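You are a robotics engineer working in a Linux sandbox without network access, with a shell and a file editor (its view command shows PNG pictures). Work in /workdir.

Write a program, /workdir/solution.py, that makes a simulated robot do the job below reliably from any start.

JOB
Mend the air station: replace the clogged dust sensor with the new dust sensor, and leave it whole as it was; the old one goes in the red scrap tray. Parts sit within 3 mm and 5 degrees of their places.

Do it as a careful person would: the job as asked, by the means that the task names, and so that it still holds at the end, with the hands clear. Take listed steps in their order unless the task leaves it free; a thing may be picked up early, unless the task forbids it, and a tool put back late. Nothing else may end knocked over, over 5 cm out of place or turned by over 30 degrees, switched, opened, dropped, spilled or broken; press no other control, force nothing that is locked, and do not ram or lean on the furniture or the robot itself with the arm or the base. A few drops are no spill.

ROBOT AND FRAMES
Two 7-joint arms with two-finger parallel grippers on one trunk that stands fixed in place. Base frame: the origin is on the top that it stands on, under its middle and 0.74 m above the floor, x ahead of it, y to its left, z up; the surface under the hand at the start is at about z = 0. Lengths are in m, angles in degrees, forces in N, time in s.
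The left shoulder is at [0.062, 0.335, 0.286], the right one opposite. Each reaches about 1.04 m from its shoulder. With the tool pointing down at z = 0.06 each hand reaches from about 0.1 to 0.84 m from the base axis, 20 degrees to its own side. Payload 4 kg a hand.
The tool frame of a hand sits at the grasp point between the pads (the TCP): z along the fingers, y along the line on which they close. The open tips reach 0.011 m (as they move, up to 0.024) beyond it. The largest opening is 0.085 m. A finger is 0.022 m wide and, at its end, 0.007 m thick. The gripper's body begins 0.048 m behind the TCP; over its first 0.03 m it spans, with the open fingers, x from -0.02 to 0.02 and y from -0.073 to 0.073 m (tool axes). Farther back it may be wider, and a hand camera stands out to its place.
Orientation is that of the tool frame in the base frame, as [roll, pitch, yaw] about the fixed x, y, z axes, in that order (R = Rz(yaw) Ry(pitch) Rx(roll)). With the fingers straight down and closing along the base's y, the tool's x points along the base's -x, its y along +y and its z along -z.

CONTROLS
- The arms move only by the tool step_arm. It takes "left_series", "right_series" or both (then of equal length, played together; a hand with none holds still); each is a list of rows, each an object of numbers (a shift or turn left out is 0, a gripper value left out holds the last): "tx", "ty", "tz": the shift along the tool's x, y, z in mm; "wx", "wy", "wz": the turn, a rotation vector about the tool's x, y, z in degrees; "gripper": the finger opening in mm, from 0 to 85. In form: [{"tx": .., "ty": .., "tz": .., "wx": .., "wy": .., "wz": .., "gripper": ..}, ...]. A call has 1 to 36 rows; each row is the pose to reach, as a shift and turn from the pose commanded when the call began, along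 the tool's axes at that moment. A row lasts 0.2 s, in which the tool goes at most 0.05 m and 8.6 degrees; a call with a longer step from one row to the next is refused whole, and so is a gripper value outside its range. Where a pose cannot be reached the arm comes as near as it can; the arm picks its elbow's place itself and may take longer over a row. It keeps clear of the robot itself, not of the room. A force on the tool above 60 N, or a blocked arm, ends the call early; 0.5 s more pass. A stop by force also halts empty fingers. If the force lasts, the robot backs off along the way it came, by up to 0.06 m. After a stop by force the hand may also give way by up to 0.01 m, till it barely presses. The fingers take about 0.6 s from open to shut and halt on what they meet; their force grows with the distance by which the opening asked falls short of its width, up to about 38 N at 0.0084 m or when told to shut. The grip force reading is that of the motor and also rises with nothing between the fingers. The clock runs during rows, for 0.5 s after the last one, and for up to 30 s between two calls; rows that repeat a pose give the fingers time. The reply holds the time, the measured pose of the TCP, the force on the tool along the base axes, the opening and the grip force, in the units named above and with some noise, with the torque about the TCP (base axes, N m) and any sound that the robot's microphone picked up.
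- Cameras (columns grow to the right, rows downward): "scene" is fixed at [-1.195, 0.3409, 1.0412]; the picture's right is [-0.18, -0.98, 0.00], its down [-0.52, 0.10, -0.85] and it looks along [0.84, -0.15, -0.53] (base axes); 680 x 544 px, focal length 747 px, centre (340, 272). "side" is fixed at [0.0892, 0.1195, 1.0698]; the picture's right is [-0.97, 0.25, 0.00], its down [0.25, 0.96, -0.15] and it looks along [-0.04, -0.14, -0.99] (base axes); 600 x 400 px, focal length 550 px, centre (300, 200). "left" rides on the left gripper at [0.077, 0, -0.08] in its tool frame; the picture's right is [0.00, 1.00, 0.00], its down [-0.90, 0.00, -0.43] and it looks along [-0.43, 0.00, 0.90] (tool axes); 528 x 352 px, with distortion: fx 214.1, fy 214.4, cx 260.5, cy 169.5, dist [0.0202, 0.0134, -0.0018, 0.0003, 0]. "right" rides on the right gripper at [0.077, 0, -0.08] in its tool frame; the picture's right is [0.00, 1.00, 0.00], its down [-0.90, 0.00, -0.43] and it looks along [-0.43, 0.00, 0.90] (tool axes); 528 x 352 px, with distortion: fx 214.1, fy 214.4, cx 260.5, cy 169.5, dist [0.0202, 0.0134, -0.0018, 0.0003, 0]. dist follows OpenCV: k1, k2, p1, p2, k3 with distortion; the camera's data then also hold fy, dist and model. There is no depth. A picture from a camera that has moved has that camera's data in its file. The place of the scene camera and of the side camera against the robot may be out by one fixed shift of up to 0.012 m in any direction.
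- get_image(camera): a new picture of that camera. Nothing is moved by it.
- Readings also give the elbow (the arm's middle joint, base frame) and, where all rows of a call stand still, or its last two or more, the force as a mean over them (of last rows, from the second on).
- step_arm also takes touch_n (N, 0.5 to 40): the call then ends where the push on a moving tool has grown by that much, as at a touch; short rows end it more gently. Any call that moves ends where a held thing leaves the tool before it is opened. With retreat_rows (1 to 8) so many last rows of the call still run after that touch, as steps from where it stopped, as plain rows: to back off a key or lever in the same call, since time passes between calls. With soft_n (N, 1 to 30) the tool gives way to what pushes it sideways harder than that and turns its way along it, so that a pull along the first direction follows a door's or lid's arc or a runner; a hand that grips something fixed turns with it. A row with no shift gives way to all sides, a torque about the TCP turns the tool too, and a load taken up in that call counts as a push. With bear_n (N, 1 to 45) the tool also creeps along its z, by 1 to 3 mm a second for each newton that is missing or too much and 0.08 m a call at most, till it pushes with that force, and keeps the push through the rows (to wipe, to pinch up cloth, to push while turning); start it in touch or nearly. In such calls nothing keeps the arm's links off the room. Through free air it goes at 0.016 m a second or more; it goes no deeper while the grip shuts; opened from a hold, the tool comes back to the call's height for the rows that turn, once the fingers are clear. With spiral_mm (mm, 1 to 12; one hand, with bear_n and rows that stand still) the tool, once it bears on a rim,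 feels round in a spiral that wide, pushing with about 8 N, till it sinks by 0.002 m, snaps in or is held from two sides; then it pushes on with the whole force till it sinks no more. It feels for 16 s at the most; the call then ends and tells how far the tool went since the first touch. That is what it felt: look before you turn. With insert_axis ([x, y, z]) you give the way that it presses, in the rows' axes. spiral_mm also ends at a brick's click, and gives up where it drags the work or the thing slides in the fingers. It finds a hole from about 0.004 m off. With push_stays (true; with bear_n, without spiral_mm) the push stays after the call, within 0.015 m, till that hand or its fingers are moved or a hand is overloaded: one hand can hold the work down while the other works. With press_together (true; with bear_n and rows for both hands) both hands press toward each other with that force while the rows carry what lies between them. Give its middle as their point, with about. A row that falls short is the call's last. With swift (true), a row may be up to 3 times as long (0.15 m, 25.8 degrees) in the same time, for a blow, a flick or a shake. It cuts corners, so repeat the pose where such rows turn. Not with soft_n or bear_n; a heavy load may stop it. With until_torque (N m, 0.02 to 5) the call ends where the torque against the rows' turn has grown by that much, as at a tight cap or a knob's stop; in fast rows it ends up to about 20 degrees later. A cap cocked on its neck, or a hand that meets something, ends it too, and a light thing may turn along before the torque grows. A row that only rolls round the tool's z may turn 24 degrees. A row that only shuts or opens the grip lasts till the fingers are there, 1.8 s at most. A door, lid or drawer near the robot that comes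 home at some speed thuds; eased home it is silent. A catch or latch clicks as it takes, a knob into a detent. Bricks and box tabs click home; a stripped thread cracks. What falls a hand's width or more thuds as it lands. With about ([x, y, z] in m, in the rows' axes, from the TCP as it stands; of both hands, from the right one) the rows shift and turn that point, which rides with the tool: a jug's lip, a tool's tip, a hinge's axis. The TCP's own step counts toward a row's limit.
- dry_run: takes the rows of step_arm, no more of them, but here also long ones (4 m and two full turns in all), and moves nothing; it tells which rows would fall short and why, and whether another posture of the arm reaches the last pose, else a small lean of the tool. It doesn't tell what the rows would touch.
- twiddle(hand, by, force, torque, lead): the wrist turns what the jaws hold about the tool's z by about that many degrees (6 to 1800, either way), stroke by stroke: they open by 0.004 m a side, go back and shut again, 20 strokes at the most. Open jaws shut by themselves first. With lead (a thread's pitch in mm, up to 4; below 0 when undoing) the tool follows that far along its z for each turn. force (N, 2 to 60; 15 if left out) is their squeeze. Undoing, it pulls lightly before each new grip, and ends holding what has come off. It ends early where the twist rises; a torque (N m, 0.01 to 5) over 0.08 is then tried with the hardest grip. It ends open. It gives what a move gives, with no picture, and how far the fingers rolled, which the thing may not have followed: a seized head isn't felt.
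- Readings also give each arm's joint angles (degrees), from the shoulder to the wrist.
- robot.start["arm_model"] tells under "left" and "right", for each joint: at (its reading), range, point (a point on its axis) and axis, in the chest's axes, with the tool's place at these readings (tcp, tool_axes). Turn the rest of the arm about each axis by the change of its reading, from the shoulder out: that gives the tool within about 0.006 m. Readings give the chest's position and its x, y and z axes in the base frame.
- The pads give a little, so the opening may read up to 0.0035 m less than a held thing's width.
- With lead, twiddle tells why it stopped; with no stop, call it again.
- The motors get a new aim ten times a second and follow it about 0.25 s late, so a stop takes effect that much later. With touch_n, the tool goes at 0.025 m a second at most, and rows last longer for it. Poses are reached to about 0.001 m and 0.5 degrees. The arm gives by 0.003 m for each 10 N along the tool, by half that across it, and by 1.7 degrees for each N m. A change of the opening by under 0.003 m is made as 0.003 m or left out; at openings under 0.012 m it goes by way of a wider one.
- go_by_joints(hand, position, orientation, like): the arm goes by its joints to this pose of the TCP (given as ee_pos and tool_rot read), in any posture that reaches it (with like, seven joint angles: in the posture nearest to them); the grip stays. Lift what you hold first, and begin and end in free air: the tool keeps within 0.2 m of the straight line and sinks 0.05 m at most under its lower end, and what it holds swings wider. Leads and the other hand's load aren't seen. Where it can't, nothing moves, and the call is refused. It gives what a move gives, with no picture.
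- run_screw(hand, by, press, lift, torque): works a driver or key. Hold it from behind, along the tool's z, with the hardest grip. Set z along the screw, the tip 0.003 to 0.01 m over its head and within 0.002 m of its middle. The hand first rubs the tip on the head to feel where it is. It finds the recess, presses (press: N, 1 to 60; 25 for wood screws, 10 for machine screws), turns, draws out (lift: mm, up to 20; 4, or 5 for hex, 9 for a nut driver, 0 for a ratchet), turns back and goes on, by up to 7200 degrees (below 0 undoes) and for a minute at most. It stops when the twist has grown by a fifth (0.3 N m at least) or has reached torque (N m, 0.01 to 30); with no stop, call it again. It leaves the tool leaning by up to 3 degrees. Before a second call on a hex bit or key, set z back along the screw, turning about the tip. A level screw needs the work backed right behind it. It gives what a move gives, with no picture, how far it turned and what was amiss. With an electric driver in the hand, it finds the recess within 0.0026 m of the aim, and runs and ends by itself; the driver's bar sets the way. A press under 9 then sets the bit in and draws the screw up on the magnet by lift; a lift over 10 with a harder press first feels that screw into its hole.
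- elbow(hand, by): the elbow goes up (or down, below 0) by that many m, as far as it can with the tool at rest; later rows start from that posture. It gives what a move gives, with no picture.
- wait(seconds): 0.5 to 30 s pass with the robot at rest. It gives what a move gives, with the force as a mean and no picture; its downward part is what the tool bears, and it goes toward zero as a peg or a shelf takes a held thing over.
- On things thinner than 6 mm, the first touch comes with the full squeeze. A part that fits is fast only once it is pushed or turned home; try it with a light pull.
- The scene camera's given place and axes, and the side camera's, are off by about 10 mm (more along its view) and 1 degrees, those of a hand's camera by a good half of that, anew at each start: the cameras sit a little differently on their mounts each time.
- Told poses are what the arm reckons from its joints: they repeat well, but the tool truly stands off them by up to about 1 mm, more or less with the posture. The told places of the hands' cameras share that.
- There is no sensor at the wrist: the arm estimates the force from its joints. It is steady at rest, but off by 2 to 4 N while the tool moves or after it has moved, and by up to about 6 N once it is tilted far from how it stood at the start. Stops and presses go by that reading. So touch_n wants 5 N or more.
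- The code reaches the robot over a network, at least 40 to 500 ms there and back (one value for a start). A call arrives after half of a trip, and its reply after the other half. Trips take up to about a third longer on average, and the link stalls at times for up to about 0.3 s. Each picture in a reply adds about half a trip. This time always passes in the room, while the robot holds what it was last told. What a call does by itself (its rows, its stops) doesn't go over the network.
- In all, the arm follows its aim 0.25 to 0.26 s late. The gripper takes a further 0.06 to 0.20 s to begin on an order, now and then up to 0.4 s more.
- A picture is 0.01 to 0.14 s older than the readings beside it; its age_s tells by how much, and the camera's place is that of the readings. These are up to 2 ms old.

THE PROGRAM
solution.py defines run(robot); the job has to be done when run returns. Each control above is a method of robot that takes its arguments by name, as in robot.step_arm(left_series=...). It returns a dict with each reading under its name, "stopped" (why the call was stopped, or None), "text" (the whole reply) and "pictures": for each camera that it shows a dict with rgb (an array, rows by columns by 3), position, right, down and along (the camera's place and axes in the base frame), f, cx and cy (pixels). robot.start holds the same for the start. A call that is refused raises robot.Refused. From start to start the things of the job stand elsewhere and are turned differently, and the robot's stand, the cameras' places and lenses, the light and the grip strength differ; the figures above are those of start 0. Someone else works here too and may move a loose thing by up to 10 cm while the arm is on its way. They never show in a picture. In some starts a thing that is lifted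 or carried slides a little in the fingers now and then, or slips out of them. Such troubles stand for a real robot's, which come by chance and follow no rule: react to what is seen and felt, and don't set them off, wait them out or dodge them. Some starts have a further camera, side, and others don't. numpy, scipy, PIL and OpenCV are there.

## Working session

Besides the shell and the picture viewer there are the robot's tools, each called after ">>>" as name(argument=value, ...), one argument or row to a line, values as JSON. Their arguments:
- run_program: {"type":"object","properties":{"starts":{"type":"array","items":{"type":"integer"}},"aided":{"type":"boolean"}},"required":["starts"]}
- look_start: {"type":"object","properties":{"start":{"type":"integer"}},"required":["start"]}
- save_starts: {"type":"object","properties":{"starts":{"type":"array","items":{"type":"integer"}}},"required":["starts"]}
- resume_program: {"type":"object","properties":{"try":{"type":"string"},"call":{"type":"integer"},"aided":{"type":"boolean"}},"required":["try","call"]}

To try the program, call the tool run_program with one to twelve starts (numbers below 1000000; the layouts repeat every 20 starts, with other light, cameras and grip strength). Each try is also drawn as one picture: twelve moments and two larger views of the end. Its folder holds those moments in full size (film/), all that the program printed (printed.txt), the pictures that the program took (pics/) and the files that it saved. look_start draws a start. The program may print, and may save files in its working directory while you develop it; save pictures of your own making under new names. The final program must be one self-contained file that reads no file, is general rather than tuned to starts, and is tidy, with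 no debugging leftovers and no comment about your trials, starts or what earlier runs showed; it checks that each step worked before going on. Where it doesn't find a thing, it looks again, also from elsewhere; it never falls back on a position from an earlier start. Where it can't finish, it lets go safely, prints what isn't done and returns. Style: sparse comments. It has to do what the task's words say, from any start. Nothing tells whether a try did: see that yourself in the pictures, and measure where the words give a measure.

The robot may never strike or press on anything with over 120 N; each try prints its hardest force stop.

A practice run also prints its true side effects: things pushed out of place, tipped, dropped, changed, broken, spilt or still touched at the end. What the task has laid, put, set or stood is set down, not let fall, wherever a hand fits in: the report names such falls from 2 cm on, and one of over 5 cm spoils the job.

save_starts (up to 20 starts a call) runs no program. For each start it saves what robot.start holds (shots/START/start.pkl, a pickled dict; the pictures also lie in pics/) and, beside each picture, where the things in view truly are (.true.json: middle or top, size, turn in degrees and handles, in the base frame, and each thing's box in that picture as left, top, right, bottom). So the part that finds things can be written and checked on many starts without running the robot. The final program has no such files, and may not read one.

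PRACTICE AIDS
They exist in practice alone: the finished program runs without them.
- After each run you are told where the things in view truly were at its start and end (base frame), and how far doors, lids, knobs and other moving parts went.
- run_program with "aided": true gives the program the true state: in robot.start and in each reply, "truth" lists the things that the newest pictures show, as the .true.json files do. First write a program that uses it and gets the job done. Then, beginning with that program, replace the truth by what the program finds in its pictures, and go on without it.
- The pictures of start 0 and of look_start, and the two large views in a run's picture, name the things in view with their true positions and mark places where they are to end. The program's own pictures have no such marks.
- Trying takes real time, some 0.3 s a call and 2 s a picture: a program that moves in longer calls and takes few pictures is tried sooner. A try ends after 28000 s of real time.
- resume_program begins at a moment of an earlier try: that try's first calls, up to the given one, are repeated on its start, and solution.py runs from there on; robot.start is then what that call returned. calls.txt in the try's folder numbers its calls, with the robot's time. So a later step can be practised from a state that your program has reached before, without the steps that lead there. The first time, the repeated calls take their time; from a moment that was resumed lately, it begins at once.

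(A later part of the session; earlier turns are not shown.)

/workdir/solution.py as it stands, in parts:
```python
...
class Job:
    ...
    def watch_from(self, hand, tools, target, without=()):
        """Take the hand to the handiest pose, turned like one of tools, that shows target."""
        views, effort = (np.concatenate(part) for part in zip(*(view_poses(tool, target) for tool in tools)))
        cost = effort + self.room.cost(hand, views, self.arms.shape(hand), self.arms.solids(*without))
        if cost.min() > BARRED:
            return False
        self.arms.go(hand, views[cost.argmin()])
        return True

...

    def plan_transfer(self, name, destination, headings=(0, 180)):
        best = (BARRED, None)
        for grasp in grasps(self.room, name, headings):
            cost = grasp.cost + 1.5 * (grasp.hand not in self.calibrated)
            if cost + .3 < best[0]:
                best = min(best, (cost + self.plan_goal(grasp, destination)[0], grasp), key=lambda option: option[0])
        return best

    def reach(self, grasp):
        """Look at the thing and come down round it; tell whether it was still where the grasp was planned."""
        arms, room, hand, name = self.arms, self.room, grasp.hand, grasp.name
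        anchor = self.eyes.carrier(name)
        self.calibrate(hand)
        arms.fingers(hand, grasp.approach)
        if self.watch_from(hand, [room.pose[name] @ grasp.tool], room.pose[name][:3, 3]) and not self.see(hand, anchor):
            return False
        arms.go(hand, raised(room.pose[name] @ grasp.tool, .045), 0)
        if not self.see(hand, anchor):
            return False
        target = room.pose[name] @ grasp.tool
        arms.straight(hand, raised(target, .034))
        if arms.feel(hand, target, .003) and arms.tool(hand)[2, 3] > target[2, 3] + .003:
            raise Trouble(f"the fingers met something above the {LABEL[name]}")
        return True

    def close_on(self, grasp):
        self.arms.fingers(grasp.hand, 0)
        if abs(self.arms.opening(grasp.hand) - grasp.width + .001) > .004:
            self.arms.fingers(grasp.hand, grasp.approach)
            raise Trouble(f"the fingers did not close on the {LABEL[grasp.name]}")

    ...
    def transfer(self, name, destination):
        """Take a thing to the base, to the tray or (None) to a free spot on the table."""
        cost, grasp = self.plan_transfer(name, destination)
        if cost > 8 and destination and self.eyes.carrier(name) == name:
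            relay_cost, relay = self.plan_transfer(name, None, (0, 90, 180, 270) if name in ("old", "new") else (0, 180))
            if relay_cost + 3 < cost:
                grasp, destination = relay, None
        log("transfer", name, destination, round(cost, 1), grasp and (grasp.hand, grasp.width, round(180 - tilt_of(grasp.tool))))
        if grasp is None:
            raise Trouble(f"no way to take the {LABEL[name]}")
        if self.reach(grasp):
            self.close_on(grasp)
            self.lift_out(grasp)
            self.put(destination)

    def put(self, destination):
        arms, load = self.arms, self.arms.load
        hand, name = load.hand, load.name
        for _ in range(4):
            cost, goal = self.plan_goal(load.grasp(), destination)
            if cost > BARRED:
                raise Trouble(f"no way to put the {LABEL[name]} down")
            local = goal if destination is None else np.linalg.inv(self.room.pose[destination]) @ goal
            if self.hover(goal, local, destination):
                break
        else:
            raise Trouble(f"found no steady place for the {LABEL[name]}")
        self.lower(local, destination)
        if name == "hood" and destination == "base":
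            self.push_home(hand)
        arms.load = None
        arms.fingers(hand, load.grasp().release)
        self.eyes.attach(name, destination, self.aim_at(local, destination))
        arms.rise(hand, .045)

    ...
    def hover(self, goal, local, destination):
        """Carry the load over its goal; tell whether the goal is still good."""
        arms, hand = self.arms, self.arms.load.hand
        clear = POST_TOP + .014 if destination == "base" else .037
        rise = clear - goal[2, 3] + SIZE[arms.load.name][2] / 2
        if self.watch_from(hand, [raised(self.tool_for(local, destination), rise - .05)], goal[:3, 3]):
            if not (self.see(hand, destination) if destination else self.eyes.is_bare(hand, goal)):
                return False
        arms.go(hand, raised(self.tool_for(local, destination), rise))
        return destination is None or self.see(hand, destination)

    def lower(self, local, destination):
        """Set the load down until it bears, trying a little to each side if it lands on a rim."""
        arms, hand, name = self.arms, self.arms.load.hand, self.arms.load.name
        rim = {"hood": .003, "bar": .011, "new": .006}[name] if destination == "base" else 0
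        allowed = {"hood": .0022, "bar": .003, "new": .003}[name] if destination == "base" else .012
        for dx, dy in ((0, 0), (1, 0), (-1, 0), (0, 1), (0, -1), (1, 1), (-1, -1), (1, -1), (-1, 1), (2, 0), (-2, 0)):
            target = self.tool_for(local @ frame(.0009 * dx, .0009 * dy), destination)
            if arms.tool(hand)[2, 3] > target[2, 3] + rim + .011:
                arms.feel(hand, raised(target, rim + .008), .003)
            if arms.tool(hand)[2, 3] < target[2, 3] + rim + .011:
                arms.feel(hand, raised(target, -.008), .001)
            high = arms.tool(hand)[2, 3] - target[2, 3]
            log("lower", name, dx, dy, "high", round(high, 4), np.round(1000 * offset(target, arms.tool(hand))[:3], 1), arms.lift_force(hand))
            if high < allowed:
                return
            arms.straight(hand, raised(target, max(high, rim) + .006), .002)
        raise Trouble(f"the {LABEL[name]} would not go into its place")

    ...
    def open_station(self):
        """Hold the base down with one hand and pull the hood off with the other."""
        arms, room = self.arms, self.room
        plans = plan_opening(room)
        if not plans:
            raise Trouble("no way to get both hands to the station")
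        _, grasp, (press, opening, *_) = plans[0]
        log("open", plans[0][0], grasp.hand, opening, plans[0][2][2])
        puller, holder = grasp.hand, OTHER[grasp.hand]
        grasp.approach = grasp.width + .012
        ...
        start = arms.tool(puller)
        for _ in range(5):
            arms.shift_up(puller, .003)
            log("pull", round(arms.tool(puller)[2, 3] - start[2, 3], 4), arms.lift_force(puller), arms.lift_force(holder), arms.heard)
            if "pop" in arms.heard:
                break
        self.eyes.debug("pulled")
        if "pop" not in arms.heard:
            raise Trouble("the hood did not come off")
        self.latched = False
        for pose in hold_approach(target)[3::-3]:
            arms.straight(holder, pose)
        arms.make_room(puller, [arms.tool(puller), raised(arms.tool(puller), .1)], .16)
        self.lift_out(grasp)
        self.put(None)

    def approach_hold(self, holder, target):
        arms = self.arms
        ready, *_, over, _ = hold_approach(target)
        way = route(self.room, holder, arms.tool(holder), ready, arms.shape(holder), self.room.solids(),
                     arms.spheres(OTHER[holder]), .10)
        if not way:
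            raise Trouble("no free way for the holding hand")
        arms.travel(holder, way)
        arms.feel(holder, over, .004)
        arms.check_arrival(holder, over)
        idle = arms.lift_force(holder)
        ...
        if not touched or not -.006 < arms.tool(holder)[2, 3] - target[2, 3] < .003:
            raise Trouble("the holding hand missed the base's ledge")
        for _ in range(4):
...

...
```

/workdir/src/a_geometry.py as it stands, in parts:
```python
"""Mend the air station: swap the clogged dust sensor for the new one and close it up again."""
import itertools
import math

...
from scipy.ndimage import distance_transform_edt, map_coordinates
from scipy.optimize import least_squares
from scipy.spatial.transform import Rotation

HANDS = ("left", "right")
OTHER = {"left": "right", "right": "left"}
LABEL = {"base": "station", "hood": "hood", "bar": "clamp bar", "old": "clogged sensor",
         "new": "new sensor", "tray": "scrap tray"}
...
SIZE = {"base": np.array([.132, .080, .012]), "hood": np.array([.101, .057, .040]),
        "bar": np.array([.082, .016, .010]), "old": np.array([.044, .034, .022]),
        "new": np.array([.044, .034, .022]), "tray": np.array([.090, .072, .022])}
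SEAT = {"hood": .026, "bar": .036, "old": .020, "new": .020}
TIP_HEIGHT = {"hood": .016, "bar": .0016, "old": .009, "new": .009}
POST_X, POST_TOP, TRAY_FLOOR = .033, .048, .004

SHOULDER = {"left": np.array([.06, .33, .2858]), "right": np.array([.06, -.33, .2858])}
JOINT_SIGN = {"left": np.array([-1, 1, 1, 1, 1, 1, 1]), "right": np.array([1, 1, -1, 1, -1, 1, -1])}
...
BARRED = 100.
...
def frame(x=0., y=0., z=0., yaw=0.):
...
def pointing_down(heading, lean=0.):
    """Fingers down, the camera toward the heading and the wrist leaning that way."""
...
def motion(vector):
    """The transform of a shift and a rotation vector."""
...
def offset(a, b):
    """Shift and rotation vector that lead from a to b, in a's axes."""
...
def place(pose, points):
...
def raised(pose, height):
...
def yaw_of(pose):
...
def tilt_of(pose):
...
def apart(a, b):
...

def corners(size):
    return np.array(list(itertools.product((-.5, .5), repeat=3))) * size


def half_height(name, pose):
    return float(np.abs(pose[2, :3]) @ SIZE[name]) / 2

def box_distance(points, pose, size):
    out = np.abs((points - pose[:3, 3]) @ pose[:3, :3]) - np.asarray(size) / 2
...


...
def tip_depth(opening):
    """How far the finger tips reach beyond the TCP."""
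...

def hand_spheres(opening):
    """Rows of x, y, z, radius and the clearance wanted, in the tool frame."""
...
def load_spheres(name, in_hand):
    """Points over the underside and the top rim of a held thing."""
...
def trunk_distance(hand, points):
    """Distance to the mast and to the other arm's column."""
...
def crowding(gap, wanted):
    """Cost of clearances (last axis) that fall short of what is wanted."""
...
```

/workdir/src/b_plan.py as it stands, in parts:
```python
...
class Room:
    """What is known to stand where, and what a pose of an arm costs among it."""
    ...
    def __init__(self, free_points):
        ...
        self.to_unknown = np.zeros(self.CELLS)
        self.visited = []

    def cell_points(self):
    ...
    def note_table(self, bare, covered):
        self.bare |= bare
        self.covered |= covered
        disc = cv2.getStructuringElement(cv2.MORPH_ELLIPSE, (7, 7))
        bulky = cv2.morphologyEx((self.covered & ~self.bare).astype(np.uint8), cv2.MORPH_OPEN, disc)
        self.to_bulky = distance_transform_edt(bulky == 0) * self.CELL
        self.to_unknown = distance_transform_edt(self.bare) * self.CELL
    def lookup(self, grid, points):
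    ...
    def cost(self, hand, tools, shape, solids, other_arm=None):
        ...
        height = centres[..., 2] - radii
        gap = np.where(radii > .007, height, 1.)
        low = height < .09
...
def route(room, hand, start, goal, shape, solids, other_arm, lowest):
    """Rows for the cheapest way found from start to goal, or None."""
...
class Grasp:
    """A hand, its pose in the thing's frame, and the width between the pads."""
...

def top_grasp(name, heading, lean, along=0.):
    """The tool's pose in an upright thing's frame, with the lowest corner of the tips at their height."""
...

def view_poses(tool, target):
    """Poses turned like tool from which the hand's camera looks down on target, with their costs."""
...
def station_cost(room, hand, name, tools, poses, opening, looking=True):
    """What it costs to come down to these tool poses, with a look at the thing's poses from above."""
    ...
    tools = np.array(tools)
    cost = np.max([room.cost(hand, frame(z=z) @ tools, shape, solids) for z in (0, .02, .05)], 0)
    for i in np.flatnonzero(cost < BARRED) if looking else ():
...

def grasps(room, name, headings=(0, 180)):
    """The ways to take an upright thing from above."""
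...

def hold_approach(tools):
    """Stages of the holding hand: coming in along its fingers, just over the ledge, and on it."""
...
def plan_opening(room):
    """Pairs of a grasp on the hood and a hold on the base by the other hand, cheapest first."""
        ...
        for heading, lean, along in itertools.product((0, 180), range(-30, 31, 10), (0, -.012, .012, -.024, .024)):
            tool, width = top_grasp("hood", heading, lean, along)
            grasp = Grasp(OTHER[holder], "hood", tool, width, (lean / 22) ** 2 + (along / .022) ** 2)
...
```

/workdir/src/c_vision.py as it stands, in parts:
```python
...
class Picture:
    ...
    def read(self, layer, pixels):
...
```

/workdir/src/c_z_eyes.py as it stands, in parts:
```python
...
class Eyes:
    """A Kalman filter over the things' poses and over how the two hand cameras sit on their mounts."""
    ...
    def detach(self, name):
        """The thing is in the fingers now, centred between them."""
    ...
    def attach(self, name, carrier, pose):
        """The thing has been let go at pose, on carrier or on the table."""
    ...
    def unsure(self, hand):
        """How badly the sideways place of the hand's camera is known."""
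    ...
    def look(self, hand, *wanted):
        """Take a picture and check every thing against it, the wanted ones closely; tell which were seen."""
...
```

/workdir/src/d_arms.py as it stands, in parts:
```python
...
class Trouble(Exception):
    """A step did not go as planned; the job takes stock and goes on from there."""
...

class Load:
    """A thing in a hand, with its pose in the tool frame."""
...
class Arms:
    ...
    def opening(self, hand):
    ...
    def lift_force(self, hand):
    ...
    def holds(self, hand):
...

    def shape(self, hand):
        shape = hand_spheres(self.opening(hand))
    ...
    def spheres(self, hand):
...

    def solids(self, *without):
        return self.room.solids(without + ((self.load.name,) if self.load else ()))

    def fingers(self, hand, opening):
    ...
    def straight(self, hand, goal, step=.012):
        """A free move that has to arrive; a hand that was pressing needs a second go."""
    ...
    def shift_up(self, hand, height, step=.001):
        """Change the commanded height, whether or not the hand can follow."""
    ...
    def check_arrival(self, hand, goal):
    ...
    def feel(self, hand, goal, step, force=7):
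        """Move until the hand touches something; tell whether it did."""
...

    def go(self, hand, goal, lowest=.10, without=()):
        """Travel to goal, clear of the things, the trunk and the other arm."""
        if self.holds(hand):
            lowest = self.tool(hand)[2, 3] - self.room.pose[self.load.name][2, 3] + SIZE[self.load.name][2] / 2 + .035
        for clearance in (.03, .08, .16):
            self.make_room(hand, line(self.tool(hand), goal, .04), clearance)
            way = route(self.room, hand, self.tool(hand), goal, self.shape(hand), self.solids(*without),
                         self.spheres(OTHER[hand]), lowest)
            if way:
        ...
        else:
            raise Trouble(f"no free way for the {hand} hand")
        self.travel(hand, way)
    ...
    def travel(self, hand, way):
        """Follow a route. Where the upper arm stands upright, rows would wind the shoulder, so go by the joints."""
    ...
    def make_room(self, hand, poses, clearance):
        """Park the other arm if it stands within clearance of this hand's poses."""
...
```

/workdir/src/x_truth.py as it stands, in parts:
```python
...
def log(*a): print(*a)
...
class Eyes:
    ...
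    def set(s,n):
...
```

```bash
cd /workdir && cp -r src /tmp/src_v1 && python - <<'E'
s=open('src/a_geometry.py').read()
s=s.replace('''POST_X, POST_TOP, TRAY_FLOOR = .033, .048, .004
''','''POST_X, POST_TOP, TRAY_FLOOR = .033, .048, .004
OVER_TABLE, OVER_STATION = .043, .061
''')
s=s.replace('''def corners(size):
    return np.array(list(itertools.product((-.5, .5), repeat=3))) * size


''','')
s=s.replace('''def box_distance(''','''def tipped(axis, angle):
    return motion(np.r_[0, 0, 0, math.radians(angle) * np.eye(3)[axis]])


def levelled(pose):
    """The turn, within a thing, to axes whose z is the one of its own that points most nearly up."""
    k = np.abs(pose[2, :3]).argmax()
    z, x = np.sign(pose[2, k]) * np.eye(3)[k], np.eye(3)[2 if k == 0 else 0]
    turn = np.eye(4)
    turn[:3, :3] = np.array([x, np.cross(z, x), z]).T
    return turn


def quarter_turns(name, pose):
    """How many quarter turns a thing lies from the way up that the job needs."""
    turns = round(tilt_of(levelled(pose)) / 90)
    return {"old": 0, "bar": turns % 2}.get(name, turns)


def box_distance(''')
s=s.replace('''def hand_spheres(''','''def lowest_tip(tool, opening):
    tips = [(x, y, tip_depth(opening)) for x in (-.011, .011) for y in (-opening / 2 - .007, opening / 2 + .007)]
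    return place(tool, np.array(tips))[..., 2].min(-1)


def backed(tool, distance):
    """The tool drawn back by distance, as steeply as its pads' plane allows."""
    across = tool[..., :3, 1]
    way = np.array([0, 0, 1]) - across[..., 2:] * across
    tool = tool.copy()
    tool[..., :3, 3] += distance * way / np.linalg.norm(way, axis=-1, keepdims=True)
    return tool


def hand_spheres(''')
open('src/a_geometry.py','w').write(s)

s=open('src/b_plan.py').read()
s=s.replace("        self.visited = []\n","        self.visited = [(.25, 0.)]\n")
s=s.replace('''        self.covered |= covered
''','''        self.covered |= covered
        for name, pose in self.pose.items():
            self.covered &= box_distance(self.cell_points(), pose, SIZE[name] + [0, 0, .1]) > .012
''')
s=s.replace("gap = np.where(radii > .007, height, 1.)","gap = np.where(radii > .007, height, height * wanted / .0012)")
a=s.index("def top_grasp"); b=s.index("def view_poses")
s=s[:a]+'''def top_grasp(size, tip_height, heading, lean, along=0.):
    """The tool's pose in the frame of a level box, with the lowest corner of the tips at tip_height."""
    width = size[1 if heading % 180 == 0 else 0]
    tool = pointing_down(heading, lean)
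    pad = place(tool, np.array([[0, 0, tip_depth(width) - .007]]))[0]
    return frame(along - pad[0], -pad[1], tip_height - size[2] / 2 - lowest_tip(tool, width)) @ tool, width


'''+s[b:]
s=s.replace("room.cost(hand, frame(z=z) @ tools, shape, solids) for z in (0, .02, .05)","room.cost(hand, backed(tools, z), shape, solids) for z in (0, .02, .05)")
a=s.index("def grasps("); b=s.index("def hold_approach")
s=s[:a]+'''def grasps(room, name, crosswise):
    """The ways to take a thing from above, however it lies, cheapest first."""
    pose = room.pose[name]
    turn = levelled(pose)
    size = np.abs(turn[:3, :3].T) @ SIZE[name]
    tip_height = max(TIP_HEIGHT[name], size[2] / 2 - .01)
    leans, shifts = range(-24, 25, 8) if name == "bar" else range(-32, 33, 8), [(0, 0)]
    if tilt_of(pose) > 3:
        leans, shifts = range(-50, 51, 10), [(0, 0), (0, .005)] + [(s * .022, .002) for s in (-1, 1) if size[0] > .07]
    options = []
    for heading, lean, (along, higher) in itertools.product(range(0, 360, 90 if crosswise else 180), leans, shifts):
        tool, width = top_grasp(size, tip_height + higher, heading, lean, along * (heading % 180 == 0))
        tool = pose @ turn @ tool
        sunk = max(.0016 - lowest_tip(tool, width), .0016 - lowest_tip(tool, width + .016), 0)
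        slant, roll = 180 - tilt_of(tool), math.degrees(math.asin(tool[2, 1]))
        if width < .06 and slant < 55 and sunk < size[2] / 2:
            cost = (slant / 14) ** 2 + (roll / 14) ** 2 + (along / .02) ** 2 + (higher + sunk) / .005
            options.append((np.linalg.inv(pose) @ backed(tool, sunk), width, cost))
    found = [Grasp(hand, name, *option) for hand in HANDS for option in options]
    for grasp in found:
        grasp.cost += station_cost(room, grasp.hand, name, [pose @ grasp.tool], [pose], grasp.approach)[0]
    return sorted((g for g in found if g.cost < BARRED), key=lambda g: g.cost)


def best_goal(room, grasp, goals):
    """The cheapest of the goal poses for a thing in this grasp, as (cost, goal)."""
    goals = np.array(goals)
    cost = station_cost(room, grasp.hand, grasp.name, goals @ grasp.tool, goals, grasp.release)
    cost += [np.linalg.norm(offset(room.pose[grasp.name], goal)[3:]) / 5 for goal in goals]
    return cost.min(), goals[cost.argmin()]


def ways_down(grasp, pose):
    """Attitudes in which to let a thing go on the table, with costs: as it lies, or tipped so as to right it."""
    turn = levelled(pose)
    size, now = np.abs(turn[:3, :3].T) @ SIZE[grasp.name], quarter_turns(grasp.name, pose)
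    level = frame(yaw=yaw_of(pose @ turn))
    options = [(level @ turn.T, 12. * now)]
    for axis, sense in itertools.product((0, 1), (-1, 1)):
        then = quarter_turns(grasp.name, tipped(axis, 90 * sense) @ turn.T)
        for angle in np.linspace(math.degrees(math.atan2(size[1 - axis], size[2])) + 14, 90, 4) if then < now else ():
            options.append((level @ tipped(axis, sense * angle) @ turn.T, 12. * then + (90 - angle) / 15 - 20))
    ways = []
    for lie, cost in options:
        slant = 180 - tilt_of(lie @ grasp.tool)
        height = max(half_height(grasp.name, lie), .0015 - lowest_tip(lie @ grasp.tool, grasp.approach))
        if slant < 58 and height < half_height(grasp.name, lie) + .01:
            ways.append((cost + 20 * (now > 0) + max(slant - 30, 0) / 4, raised(lie, height)))
    return sorted(ways, key=lambda way: way[0])


def parking_spots(room, name, lie):
    """Poses on bare table for a thing, roomiest and nearest to the station first, with their costs."""
    grid = np.array(list(itertools.product(np.arange(.10, .52, .02), np.arange(-.30, .31, .02), (0, -40, 40, 90, -90))))
    grid = grid[room.lookup(room.to_unknown, grid) > .015]
    spots = np.array([frame(x, y, 0, yaw) for x, y, yaw in grid]).reshape(-1, 4, 4) @ lie
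    points = place(spots, load_spheres(name, np.eye(4))[:, :3])
    cost = crowding(room.lookup(room.to_unknown, points), .03) + crowding(trunk_distance("left", points), .09)
    for other, pose in room.pose.items():
        if other != name:
            cost += crowding(box_distance(points, pose, SIZE[other]), .075 if "hood" in (name, other) else .05)
    cost += 5 * np.linalg.norm(grid[:, :2] - room.pose["base"][:2, 3], axis=1) + np.abs(grid[:, 2]) / 200
    order = [i for i in np.argsort(cost)[:400] if cost[i] < BARRED]
    return spots[order], cost[order]


def best_spot(room, grasp):
    """The cheapest place on the table for a thing in this grasp, as (cost, pose)."""
    best = (np.inf, None)
    for effort, lie in ways_down(grasp, room.pose[grasp.name])[:3]:
        spots, cost = parking_spots(room, grasp.name, lie) if effort < best[0] else ((), ())
        if len(spots):
            where = room, grasp.hand, grasp.name
            cost = cost + effort + 2 * station_cost(*where, spots @ grasp.tool, spots, grasp.approach, False)
            few = np.argsort(cost)[:12]
            cost = cost[few] + station_cost(*where, spots[few] @ grasp.tool, spots[few], grasp.approach)
            best = min(best, (cost.min(), spots[few[cost.argmin()]]), key=lambda option: option[0])
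    return best


'''+s[b:]
s=s.replace('top_grasp("hood", heading, lean, along)','top_grasp(SIZE["hood"], TIP_HEIGHT["hood"], heading, lean, along)')
open('src/b_plan.py','w').write(s)

s=open('src/d_arms.py').read()
s=s.replace('''            lowest = self.tool(hand)[2, 3] - self.room.pose[self.load.name][2, 3] + SIZE[self.load.name][2] / 2 + .035''','''            lowest = self.tool(hand)[2, 3] - self.load_bottom() + OVER_TABLE - .002''')
s=s.replace('''    def shape(self, hand):''','''    def load_bottom(self):
        pose = self.tool(self.load.hand) @ self.load.pose
        return pose[2, 3] - half_height(self.load.name, pose)

    def shape(self, hand):''')
s=s.replace("def go(self, hand, goal, lowest=.10, without=()):","def go(self, hand, goal, lowest=.10):").replace("self.shape(hand), self.solids(*without),\n                         self.spheres(OTHER[hand]), lowest)","self.shape(hand), self.solids(),\n                        self.spheres(OTHER[hand]), lowest)")
s=s.replace('''    def solids(self, *without):
        return self.room.solids(without + ((self.load.name,) if self.load else ()))''','''    def solids(self):
        return self.room.solids([self.load.name] if self.load else [])''')
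open('src/d_arms.py','w').write(s)
E
cat > src/e_job.py <<'E'


# ---------------------------------------------------------------- the job

class Job:
    STEPS, TROUBLES = 60, 16
    NUDGES = ((0, 0), (0, 0), (1, 0), (-1, 0), (0, 1), (0, -1), (1, 1), (-1, -1), (1, -1), (-1, 1), (2, 0), (-2, 0))
    VANTAGES = ((.25, 0), (.12, -.15), (.12, .15), (.38, -.15), (.38, .15), (.25, -.28), (.25, .28), (.48, 0))

    def __init__(self, robot):
        self.room = Room([robot.start[hand + key] for hand in HANDS for key in ("_ee_pos", "_elbow")])
        self.arms = Arms(robot, self.room)
        self.eyes = Eyes(self.arms, self.room)
        self.calibrated = set()
        self.latched = True
        self.grasp = None
        self.failed_grasps, self.failed_holds, self.relays = [], [], []

    # -- looking

    def watch_from(self, hand, tools, target):
        """Take the hand to the handiest pose, turned like one of tools, that shows target."""
        views, effort = (np.concatenate(part) for part in zip(*(view_poses(tool, target) for tool in tools)))
        cost = effort + self.room.cost(hand, views, self.arms.shape(hand), self.arms.solids())
        if cost.min() > BARRED:
            return False
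        self.arms.go(hand, views[cost.argmin()])
        return True

    def overlook(self, hand, target, height, turns=(-30, 0, 30), leans=(0, -12, -24)):
        toward = target[:2] - SHOULDER[hand][:2]
        heading = math.degrees(math.atan2(toward[1], toward[0]))
        tools = [frame(z=height) @ pointing_down(heading + turn, lean) for turn in turns for lean in leans]
        try:
            return self.watch_from(hand, tools, target)
        except NoWay:
            return False

    def see(self, hand, name=None):
        """Look, closely at the named thing; tell whether everything is where it was thought to be."""
        changes = self.eyes.changes
        seen = self.eyes.look(hand, [name] if name else [])
        if name and name not in seen:
            self.eyes.lose(name)
            raise Trouble(f"the {LABEL[name]} is not to be seen where it was")
        return self.eyes.changes == changes

    def survey(self):
        for hand in HANDS:
            self.eyes.look(hand, SIZE)
        for hand in HANDS:
            if self.overlook(hand, np.array([.25, 0, 0]), .24, leans=(-12,)):
                self.eyes.look(hand, SIZE)

    def search(self, name):
        """Look for a thing round where it was last, then all over the table."""
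        views = []
        if name in self.room.pose and self.room.pose[name][:2, 3].any():
            last = self.room.pose[name][:3, 3]
            hands = sorted(HANDS, key=lambda hand: np.linalg.norm(self.arms.tool(hand)[:3, 3] - last))
            views = [(hand, last, height, turns) for hand in hands
                     for height, turns in ((.06, range(-90, 91, 30)), (.15, (-70, -40)), (.15, (70, 40)))]
        views += [(hand, np.array([x, y, 0]), .19, (-40, 0, 40)) for x, y in self.VANTAGES for hand in HANDS]
        for hand, target, height, turns in views:
            if self.overlook(hand, target, height, turns):
                self.arms.fingers(hand, .085)
                if name in self.eyes.look(hand, [name]):
                    return
        raise Stuck(f"the {LABEL[name]} is nowhere to be found")

    def calibrate(self, hand):
        """Learn how the hand's camera sits from views of the station from several sides."""
        for turns, height in (((-95, -75, -55), .08), ((-10, 10), .17), ((95, 75, 55), .08), ((-35, -25), .06), ((35, 25), .06)):
            if hand in self.calibrated or self.eyes.unsure(hand) < .00105:
                break
            if self.overlook(hand, self.room.pose["base"][:3, 3], height, turns, (0, -12, 12)):
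                self.see(hand, "base")
        self.calibrated.add(hand)

    # -- choosing

    def goals(self, name, destination):
        """The poses in which a thing may end on the base or in the tray."""
        anchor, pose = self.room.pose[destination], self.room.pose[name]
        if destination == "tray":
            lie = levelled(pose).T
            floor = TRAY_FLOOR - SIZE["tray"][2] / 2
            return [anchor @ frame(z=floor + half_height(name, lie), yaw=yaw) @ lie for yaw in range(0, 360, 30)]
        seats = [anchor @ frame(z=SEAT[name], yaw=yaw) for yaw in (0, 180)]
        return seats if name == "new" else seats[:1]

    def plan_goal(self, grasp, destination):
        if destination is None:
            return best_spot(self.room, grasp)
        return best_goal(self.room, grasp, self.goals(grasp.name, destination))

    def mistrust(self, grasp):
        return 5 * sum((other.hand, other.name) == (grasp.hand, grasp.name)
                       and np.linalg.norm(offset(other.tool, grasp.tool)[3:]) < .2 for other in self.failed_grasps)

    def plan_transfer(self, name, destination):
        """The cheapest grasp that serves both for taking and for putting, as (cost, grasp)."""
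        best, pose = (BARRED, None), self.room.pose[name]
        options = grasps(self.room, name, name not in self.eyes.on and (destination != "base" or tilt_of(pose) > 3))
        for grasp in options:
            grasp.cost += 1.5 * (grasp.hand not in self.calibrated) + self.mistrust(grasp)

        def at_least(grasp):
            return grasp.cost + (0 if destination else (ways_down(grasp, pose) or [(BARRED,)])[0][0])

        for grasp in sorted(options, key=at_least)[:60 if destination else 14]:
            if at_least(grasp) + .3 < best[0]:
                best = min(best, (grasp.cost + self.plan_goal(grasp, destination)[0], grasp), key=lambda option: option[0])
        return best

    # -- taking

    def reach(self, grasp):
        """Look at the thing and come down round it; tell whether all was still as the grasp was planned for."""
        arms, room, hand, name = self.arms, self.room, grasp.hand, grasp.name
        changes, self.grasp = self.eyes.changes, grasp
        self.calibrate(hand)
        if self.eyes.changes != changes:
            return False
        arms.fingers(hand, grasp.approach)
        if self.watch_from(hand, [room.pose[name] @ grasp.tool], room.pose[name][:3, 3]) and not self.see(hand, name):
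            return False
        arms.go(hand, backed(room.pose[name] @ grasp.tool, .045), 0)
        if not self.see(hand, name):
            return False
        target = room.pose[name] @ grasp.tool
        arms.straight(hand, backed(target, .034))
        if arms.feel(hand, target, .003) and arms.tool(hand)[2, 3] > target[2, 3] + .003:
            raise Trouble(f"the fingers met something above the {LABEL[name]}")
        return True

    def close_on(self, grasp):
        self.arms.fingers(grasp.hand, 0)
        if abs(self.arms.opening(grasp.hand) - grasp.width + .001) > .004:
            raise Trouble(f"the fingers did not close on the {LABEL[grasp.name]}")

    def take_up(self, grasp):
        self.arms.load = Load(grasp)
        self.eyes.detach(grasp.name)
        self.lift()

    def lift(self):
        """Raise the load just clear of what it lay on."""
        arms, hand = self.arms, self.arms.load.hand
        clear = OVER_STATION if self.over_station(arms.load.name, .004) else OVER_TABLE
        if arms.load_bottom() < clear - .012:
            arms.rise(hand, .008, .002)
        if arms.load_bottom() < clear - .002:
            arms.rise(hand, clear - arms.load_bottom(), .008)

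    def over_station(self, name, margin):
        points = place(self.room.pose[name], load_spheres(name, np.eye(4))[:, :3])
        return box_distance(points, self.room.pose["base"], SIZE["base"] + [0, 0, 1]).min() < margin

    def transfer(self, name, destination):
        """Take a thing to the base, to the tray or (None) to a free spot on the table."""
        if quarter_turns(name, self.room.pose[name]) or destination == "base" and tilt_of(self.room.pose[name]) > 8:
            destination = None
        cost, grasp = self.plan_transfer(name, destination)
        if cost > 8 and destination and (grasp is None or self.relays.count(name) < 2):
            relay_cost, relay = self.plan_transfer(name, None)
            if relay_cost + 3 < cost:
                grasp, destination = relay, None
                self.relays.append(name)
        log("transfer", name, destination, round(cost, 1), grasp and (grasp.hand, grasp.width, round(180 - tilt_of(grasp.tool))))
        if grasp is None:
            self.eyes.lose(name)
            raise Trouble(f"found no way to take the {LABEL[name]}")
        if self.reach(grasp):
            self.close_on(grasp)
            self.take_up(grasp)
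            self.put(destination)

    # -- putting

    def put(self, destination):
        arms, load = self.arms, self.arms.load
        hand, name = load.hand, load.name
        for _ in range(5):
            cost, goal = self.plan_goal(load.grasp(), destination)
            if cost > BARRED:
                raise Trouble(f"found no way to put the {LABEL[name]} down")
            local = goal if destination is None else np.linalg.inv(self.room.pose[destination]) @ goal
            if self.hover(local, destination):
                break
        else:
            raise Trouble(f"found no steady place for the {LABEL[name]}")
        if destination == "base":
            self.seat(local)
        else:
            self.set_down(hand)
        self.let_go(destination, self.aim_at(local, destination))

    def aim_at(self, local, destination):
        return local if destination is None else self.room.pose[destination] @ local

    def tool_for(self, local, destination):
        return self.aim_at(local, destination) @ np.linalg.inv(self.arms.load.pose)

    def hover(self, local, destination):
        """Carry the load over its goal; tell whether the goal is still good."""
        arms, load, goal = self.arms, self.arms.load, self.aim_at(local, destination)
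        rise = (OVER_STATION if destination == "base" else OVER_TABLE) - goal[2, 3] + half_height(load.name, goal)
        if self.watch_from(load.hand, [raised(self.tool_for(local, destination), rise - .05)], goal[:3, 3]):
            if not self.see(load.hand, destination):
                return False
        arms.go(load.hand, raised(self.tool_for(local, destination), rise))
        return self.see(load.hand, destination if destination == "base" else None)

    def set_down(self, hand):
        """Lower the load straight down until it bears."""
        arms, name = self.arms, self.arms.load.name
        if not arms.feel(hand, raised(arms.tool(hand), .016 - arms.load_bottom()), .003):
            arms.feel(hand, raised(arms.tool(hand), -.03), .001)
        log("set down", name, round(arms.load_bottom(), 4))
        if arms.load_bottom() > .014:
            raise Trouble(f"the {LABEL[name]} met something on its way down")

    def seat(self, local):
        """Lower the load into its place on the base, trying a little to each side if it lands on a rim."""
        arms, hand, name = self.arms, self.arms.load.hand, self.arms.load.name
        rim = {"hood": .003, "bar": .011, "new": .006}[name]
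        if not self.eyes.load_seen:
            raise Trouble(f"cannot see how the {LABEL[name]} sits in the fingers")
        for dx, dy in self.NUDGES:
            target = self.tool_for(local @ frame(.0008 * dx, .0008 * dy), "base")
            arms.straight(hand, raised(target, max(arms.tool(hand)[2, 3] - target[2, 3], rim + .005)), .002)
            if arms.tool(hand)[2, 3] < target[2, 3] + rim + .011 or not arms.feel(hand, raised(target, rim + .008), .003):
                arms.feel(hand, raised(target, -.01), .001)
            self.eyes.look_at_load()
            miss = offset(self.aim_at(local, "base"), self.room.pose[name])
            log("seat", name, dx, dy, np.round(1000 * miss[:3], 1), np.round(np.degrees(miss[3:]), 1), round(1000 * (arms.tool(hand)[2, 3] - target[2, 3]), 1), arms.lift_force(hand), self.eyes.load_seen)
            if miss[2] < .0026 and np.linalg.norm(miss[:2]) < .003 and (name != "hood" or self.push_home(hand)):
                return
            arms.rise(hand, max(rim - miss[2], 0) + .008, .002)
            self.lift()
            if not self.see(hand, "base"):
                break
        raise Trouble(f"the {LABEL[name]} would not go into its place")

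    def push_home(self, hand):
        """Press the hood down until its catches are heard to take."""
        arms = self.arms
        arms.heard = ""
        for _ in range(8):
            if "snap" not in arms.heard and arms.lift_force(hand) < 42:
                arms.shift_up(hand, -.003)
        log("push", arms.lift_force(hand), arms.heard)
        self.latched = "snap" in arms.heard
        arms.shift_up(hand, max(arms.lift_force(hand), 0) / 3500, .002)
        return self.latched

    def let_go(self, destination, goal):
        """Open the fingers, draw back and see that the thing lies as it should."""
        arms, load = self.arms, self.arms.load
        arms.load = None
        arms.fingers(load.hand, load.grasp().release)
        if destination != "base":
            goal = frame(*(self.room.pose[load.name] - goal)[:2, 3]) @ goal
        self.eyes.attach(load.name, destination, goal)
        arms.straight(load.hand, backed(arms.tool(load.hand), .045), .01)
        self.eyes.confirm(load.hand, load.name)
        self.grasp = None

    # -- the hood

    def open_station(self):
        """Hold the base down with one hand and pull the hood off with the other."""
        arms, room = self.arms, self.room
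        plans = plan_opening(room)
        if not plans:
            raise Stuck("found no way to get both hands to the station")
        _, grasp, (press, opening, point, _) = min(plans, key=lambda plan: plan[0] + sum(
            8 * (hand == plan[1].hand and np.linalg.norm(spot - plan[2][2]) < .02) for hand, spot in self.failed_holds))
        log("open", round(plans[0][0], 1), grasp.hand, opening, point)
        puller, holder = grasp.hand, OTHER[grasp.hand]
        grasp.approach = grasp.width + .012
        if not self.reach(grasp):
            return
        self.close_on(grasp)
        self.failed_holds.append((puller, point))
        arms.fingers(holder, opening)
        target = room.pose["base"] @ press
        ready, *_, over, _ = hold_approach(target)
        way = route(room, holder, arms.tool(holder), ready, arms.shape(holder), room.solids(), arms.spheres(puller), .10)
        if not way:
            raise NoWay("no free way for the holding hand")
        arms.travel(holder, way)
        try:
            arms.feel(holder, over, .004)
            arms.check_arrival(holder, over)
            self.hold_down(holder, target)
            self.pull(grasp)
        finally:
            if apart(arms.tool(holder), over) < .006:
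                arms.straight(holder, over)
            arms.straight(holder, ready)
        self.failed_holds.pop()
        arms.load = Load(grasp)
        self.eyes.detach("hood")
        arms.make_room(puller, [arms.tool(puller), raised(arms.tool(puller), .1)], .16)
        self.lift()
        self.put(None)

    def hold_down(self, holder, target):
        arms = self.arms
        idle = arms.lift_force(holder)
        touched = arms.feel(holder, raised(target, -.012), .0012)
        log("hold", touched, round(arms.tool(holder)[2, 3] - target[2, 3], 4), arms.lift_force(holder))
        if not touched or not -.006 < arms.tool(holder)[2, 3] - target[2, 3] < .003:
            raise Trouble("the holding hand missed the base's ledge")
        for _ in range(4):
            if arms.lift_force(holder) - idle < 14:
                arms.shift_up(holder, -.004, .002)

    def pull(self, grasp):
        """Draw the hood up a little at a time until its catches are heard to let go."""
        arms, start = self.arms, self.arms.tool(grasp.hand)
        arms.heard = ""
        for _ in range(5):
            arms.shift_up(grasp.hand, .003)
            log("pull", round(arms.tool(grasp.hand)[2, 3] - start[2, 3], 4), arms.lift_force(grasp.hand), arms.lift_force(OTHER[grasp.hand]), arms.heard)
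            if "pop" in arms.heard or not self.latched:
                self.latched = False
                return
        arms.feel(grasp.hand, start, .001)
        raise Trouble("the hood did not come off")

    # -- the order of things

    def left_to_do(self):
        on = self.eyes.on
        goals = ((on.get("old") == "tray", "the clogged sensor is not in the scrap tray"),
                 (on.get("new") == "base", "the new sensor is not in its socket"),
                 (on.get("bar") == "base", "the clamp bar is not on its posts"),
                 (on.get("hood") == "base" and self.latched, "the hood is not snapped on"))
        return [words for done, words in goals if not done]

    def advance(self):
        """Do the next thing that the state of the work calls for; tell whether the job is done."""
        eyes, on = self.eyes, self.eyes.on
        missing = [name for name in SIZE if name in eyes.missing]
        in_the_way = [name for name in SEAT if name not in on and not missing and self.over_station(name, 0)]
        if self.arms.load:
            self.put(None)
        elif missing:
            self.search(missing[0])
        elif not self.left_to_do():
            return self.inspect()
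        elif in_the_way:
            self.transfer(in_the_way[0], "tray" if in_the_way[0] == "old" else None)
        elif "old" not in on:
            self.transfer("old", "tray")
        elif on.get("hood") == "base":
            self.open_station()
        elif on.get("new") != "base" and on.get("bar") == "base":
            self.transfer("bar", None)
        elif on["old"] == "base":
            self.transfer("old", "tray")
        else:
            self.transfer(next(name for name in ("new", "bar", "hood") if on.get(name) != "base"), "base")
        return False

    def inspect(self):
        """Look the finished work over from above, which also leaves the hands clear of it."""
        hand = self.eyes.hand
        for name in ("old", "hood"):
            target = self.room.pose[name][:3, 3]
            for hand in (hand, OTHER[hand]):
                if self.overlook(hand, target, .12, range(-90, 91, 30)):
                    self.eyes.confirm(hand, name)
                    break
        return not self.left_to_do() and not self.eyes.missing

    def recover(self, trouble):
        """Get the hands free and see how things stand."""
        arms, eyes = self.arms, self.eyes
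        if self.grasp and not isinstance(trouble, Slipped):
            self.failed_grasps.append(self.grasp)
        grasp, self.grasp = self.grasp, None
        if arms.load and arms.opening(arms.load.hand) < arms.load.width - .005:
            name, arms.load = arms.load.name, None
            eyes.lose(name, tumbled=True)
        if arms.load:
            self.lift()
        for hand in HANDS:
            if not arms.holds(hand) and lowest_tip(arms.tool(hand), arms.opening(hand)) < .065:
                if grasp and grasp.hand == hand and arms.opening(hand) > .003:
                    arms.fingers(hand, min(max(grasp.approach, arms.opening(hand) + .004), .085))
                arms.straight(hand, backed(arms.tool(hand), .075 - lowest_tip(arms.tool(hand), arms.opening(hand))), .006)
        if grasp and not arms.load:
            arms.fingers(grasp.hand, .085)
            eyes.look(grasp.hand, [grasp.name])

    def give_up(self):
        """Set down whatever is held, gently, and lift the hands."""
        arms = self.arms
        with contextlib.suppress(Trouble):
            if arms.load:
                arms.feel(arms.load.hand, raised(arms.tool(arms.load.hand), -arms.load_bottom() - .01), .002)
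        with contextlib.suppress(Trouble):
            if arms.load:
                load, arms.load = arms.load, None
                arms.fingers(load.hand, load.grasp().release)
        for hand in HANDS:
            with contextlib.suppress(Trouble):
                if arms.tool(hand)[2, 3] < .12:
                    arms.straight(hand, backed(arms.tool(hand), .12 - arms.tool(hand)[2, 3]), .008)

    def run(self):
        step, troubles = self.survey, 0
        for _ in range(self.STEPS):
            try:
                if step():
                    print("The air station is mended.")
                    return
                step = self.advance
            except Trouble as trouble:
                print(f"Trouble: {trouble}.")
                troubles += 1
                if isinstance(trouble, Stuck) or troubles > self.TROUBLES:
                    break
                step = functools.partial(self.recover, trouble)
        self.give_up()
        print("Not done: " + "; ".join(self.left_to_do() or ["the last look did not bear the work out"]) + ".")


def run(robot):
    Job(robot).run()
E
python - <<'E'
s=open('/workdir/src/a_geometry.py').read()
s=s.replace("import itertools\n","import contextlib\nimport functools\nimport itertools\n").replace("from scipy.optimize import least_squares\n","")
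open('/workdir/src/a_geometry.py','w').write(s)
s=open('/workdir/src/d_arms.py').read()
s=s.replace('''class Load:''','''class NoWay(Trouble):
    """No free way was found, and the hand has not moved."""


class Stuck(Trouble):
    """There is nothing left to try."""


class Load:''').replace('raise Trouble(f"no free way for the {hand} hand")','raise NoWay(f"no free way for the {hand} hand")')
open('/workdir/src/d_arms.py','w').write(s)
E
grep -n "corners(" src/*.py
```

```text
(no output)
```

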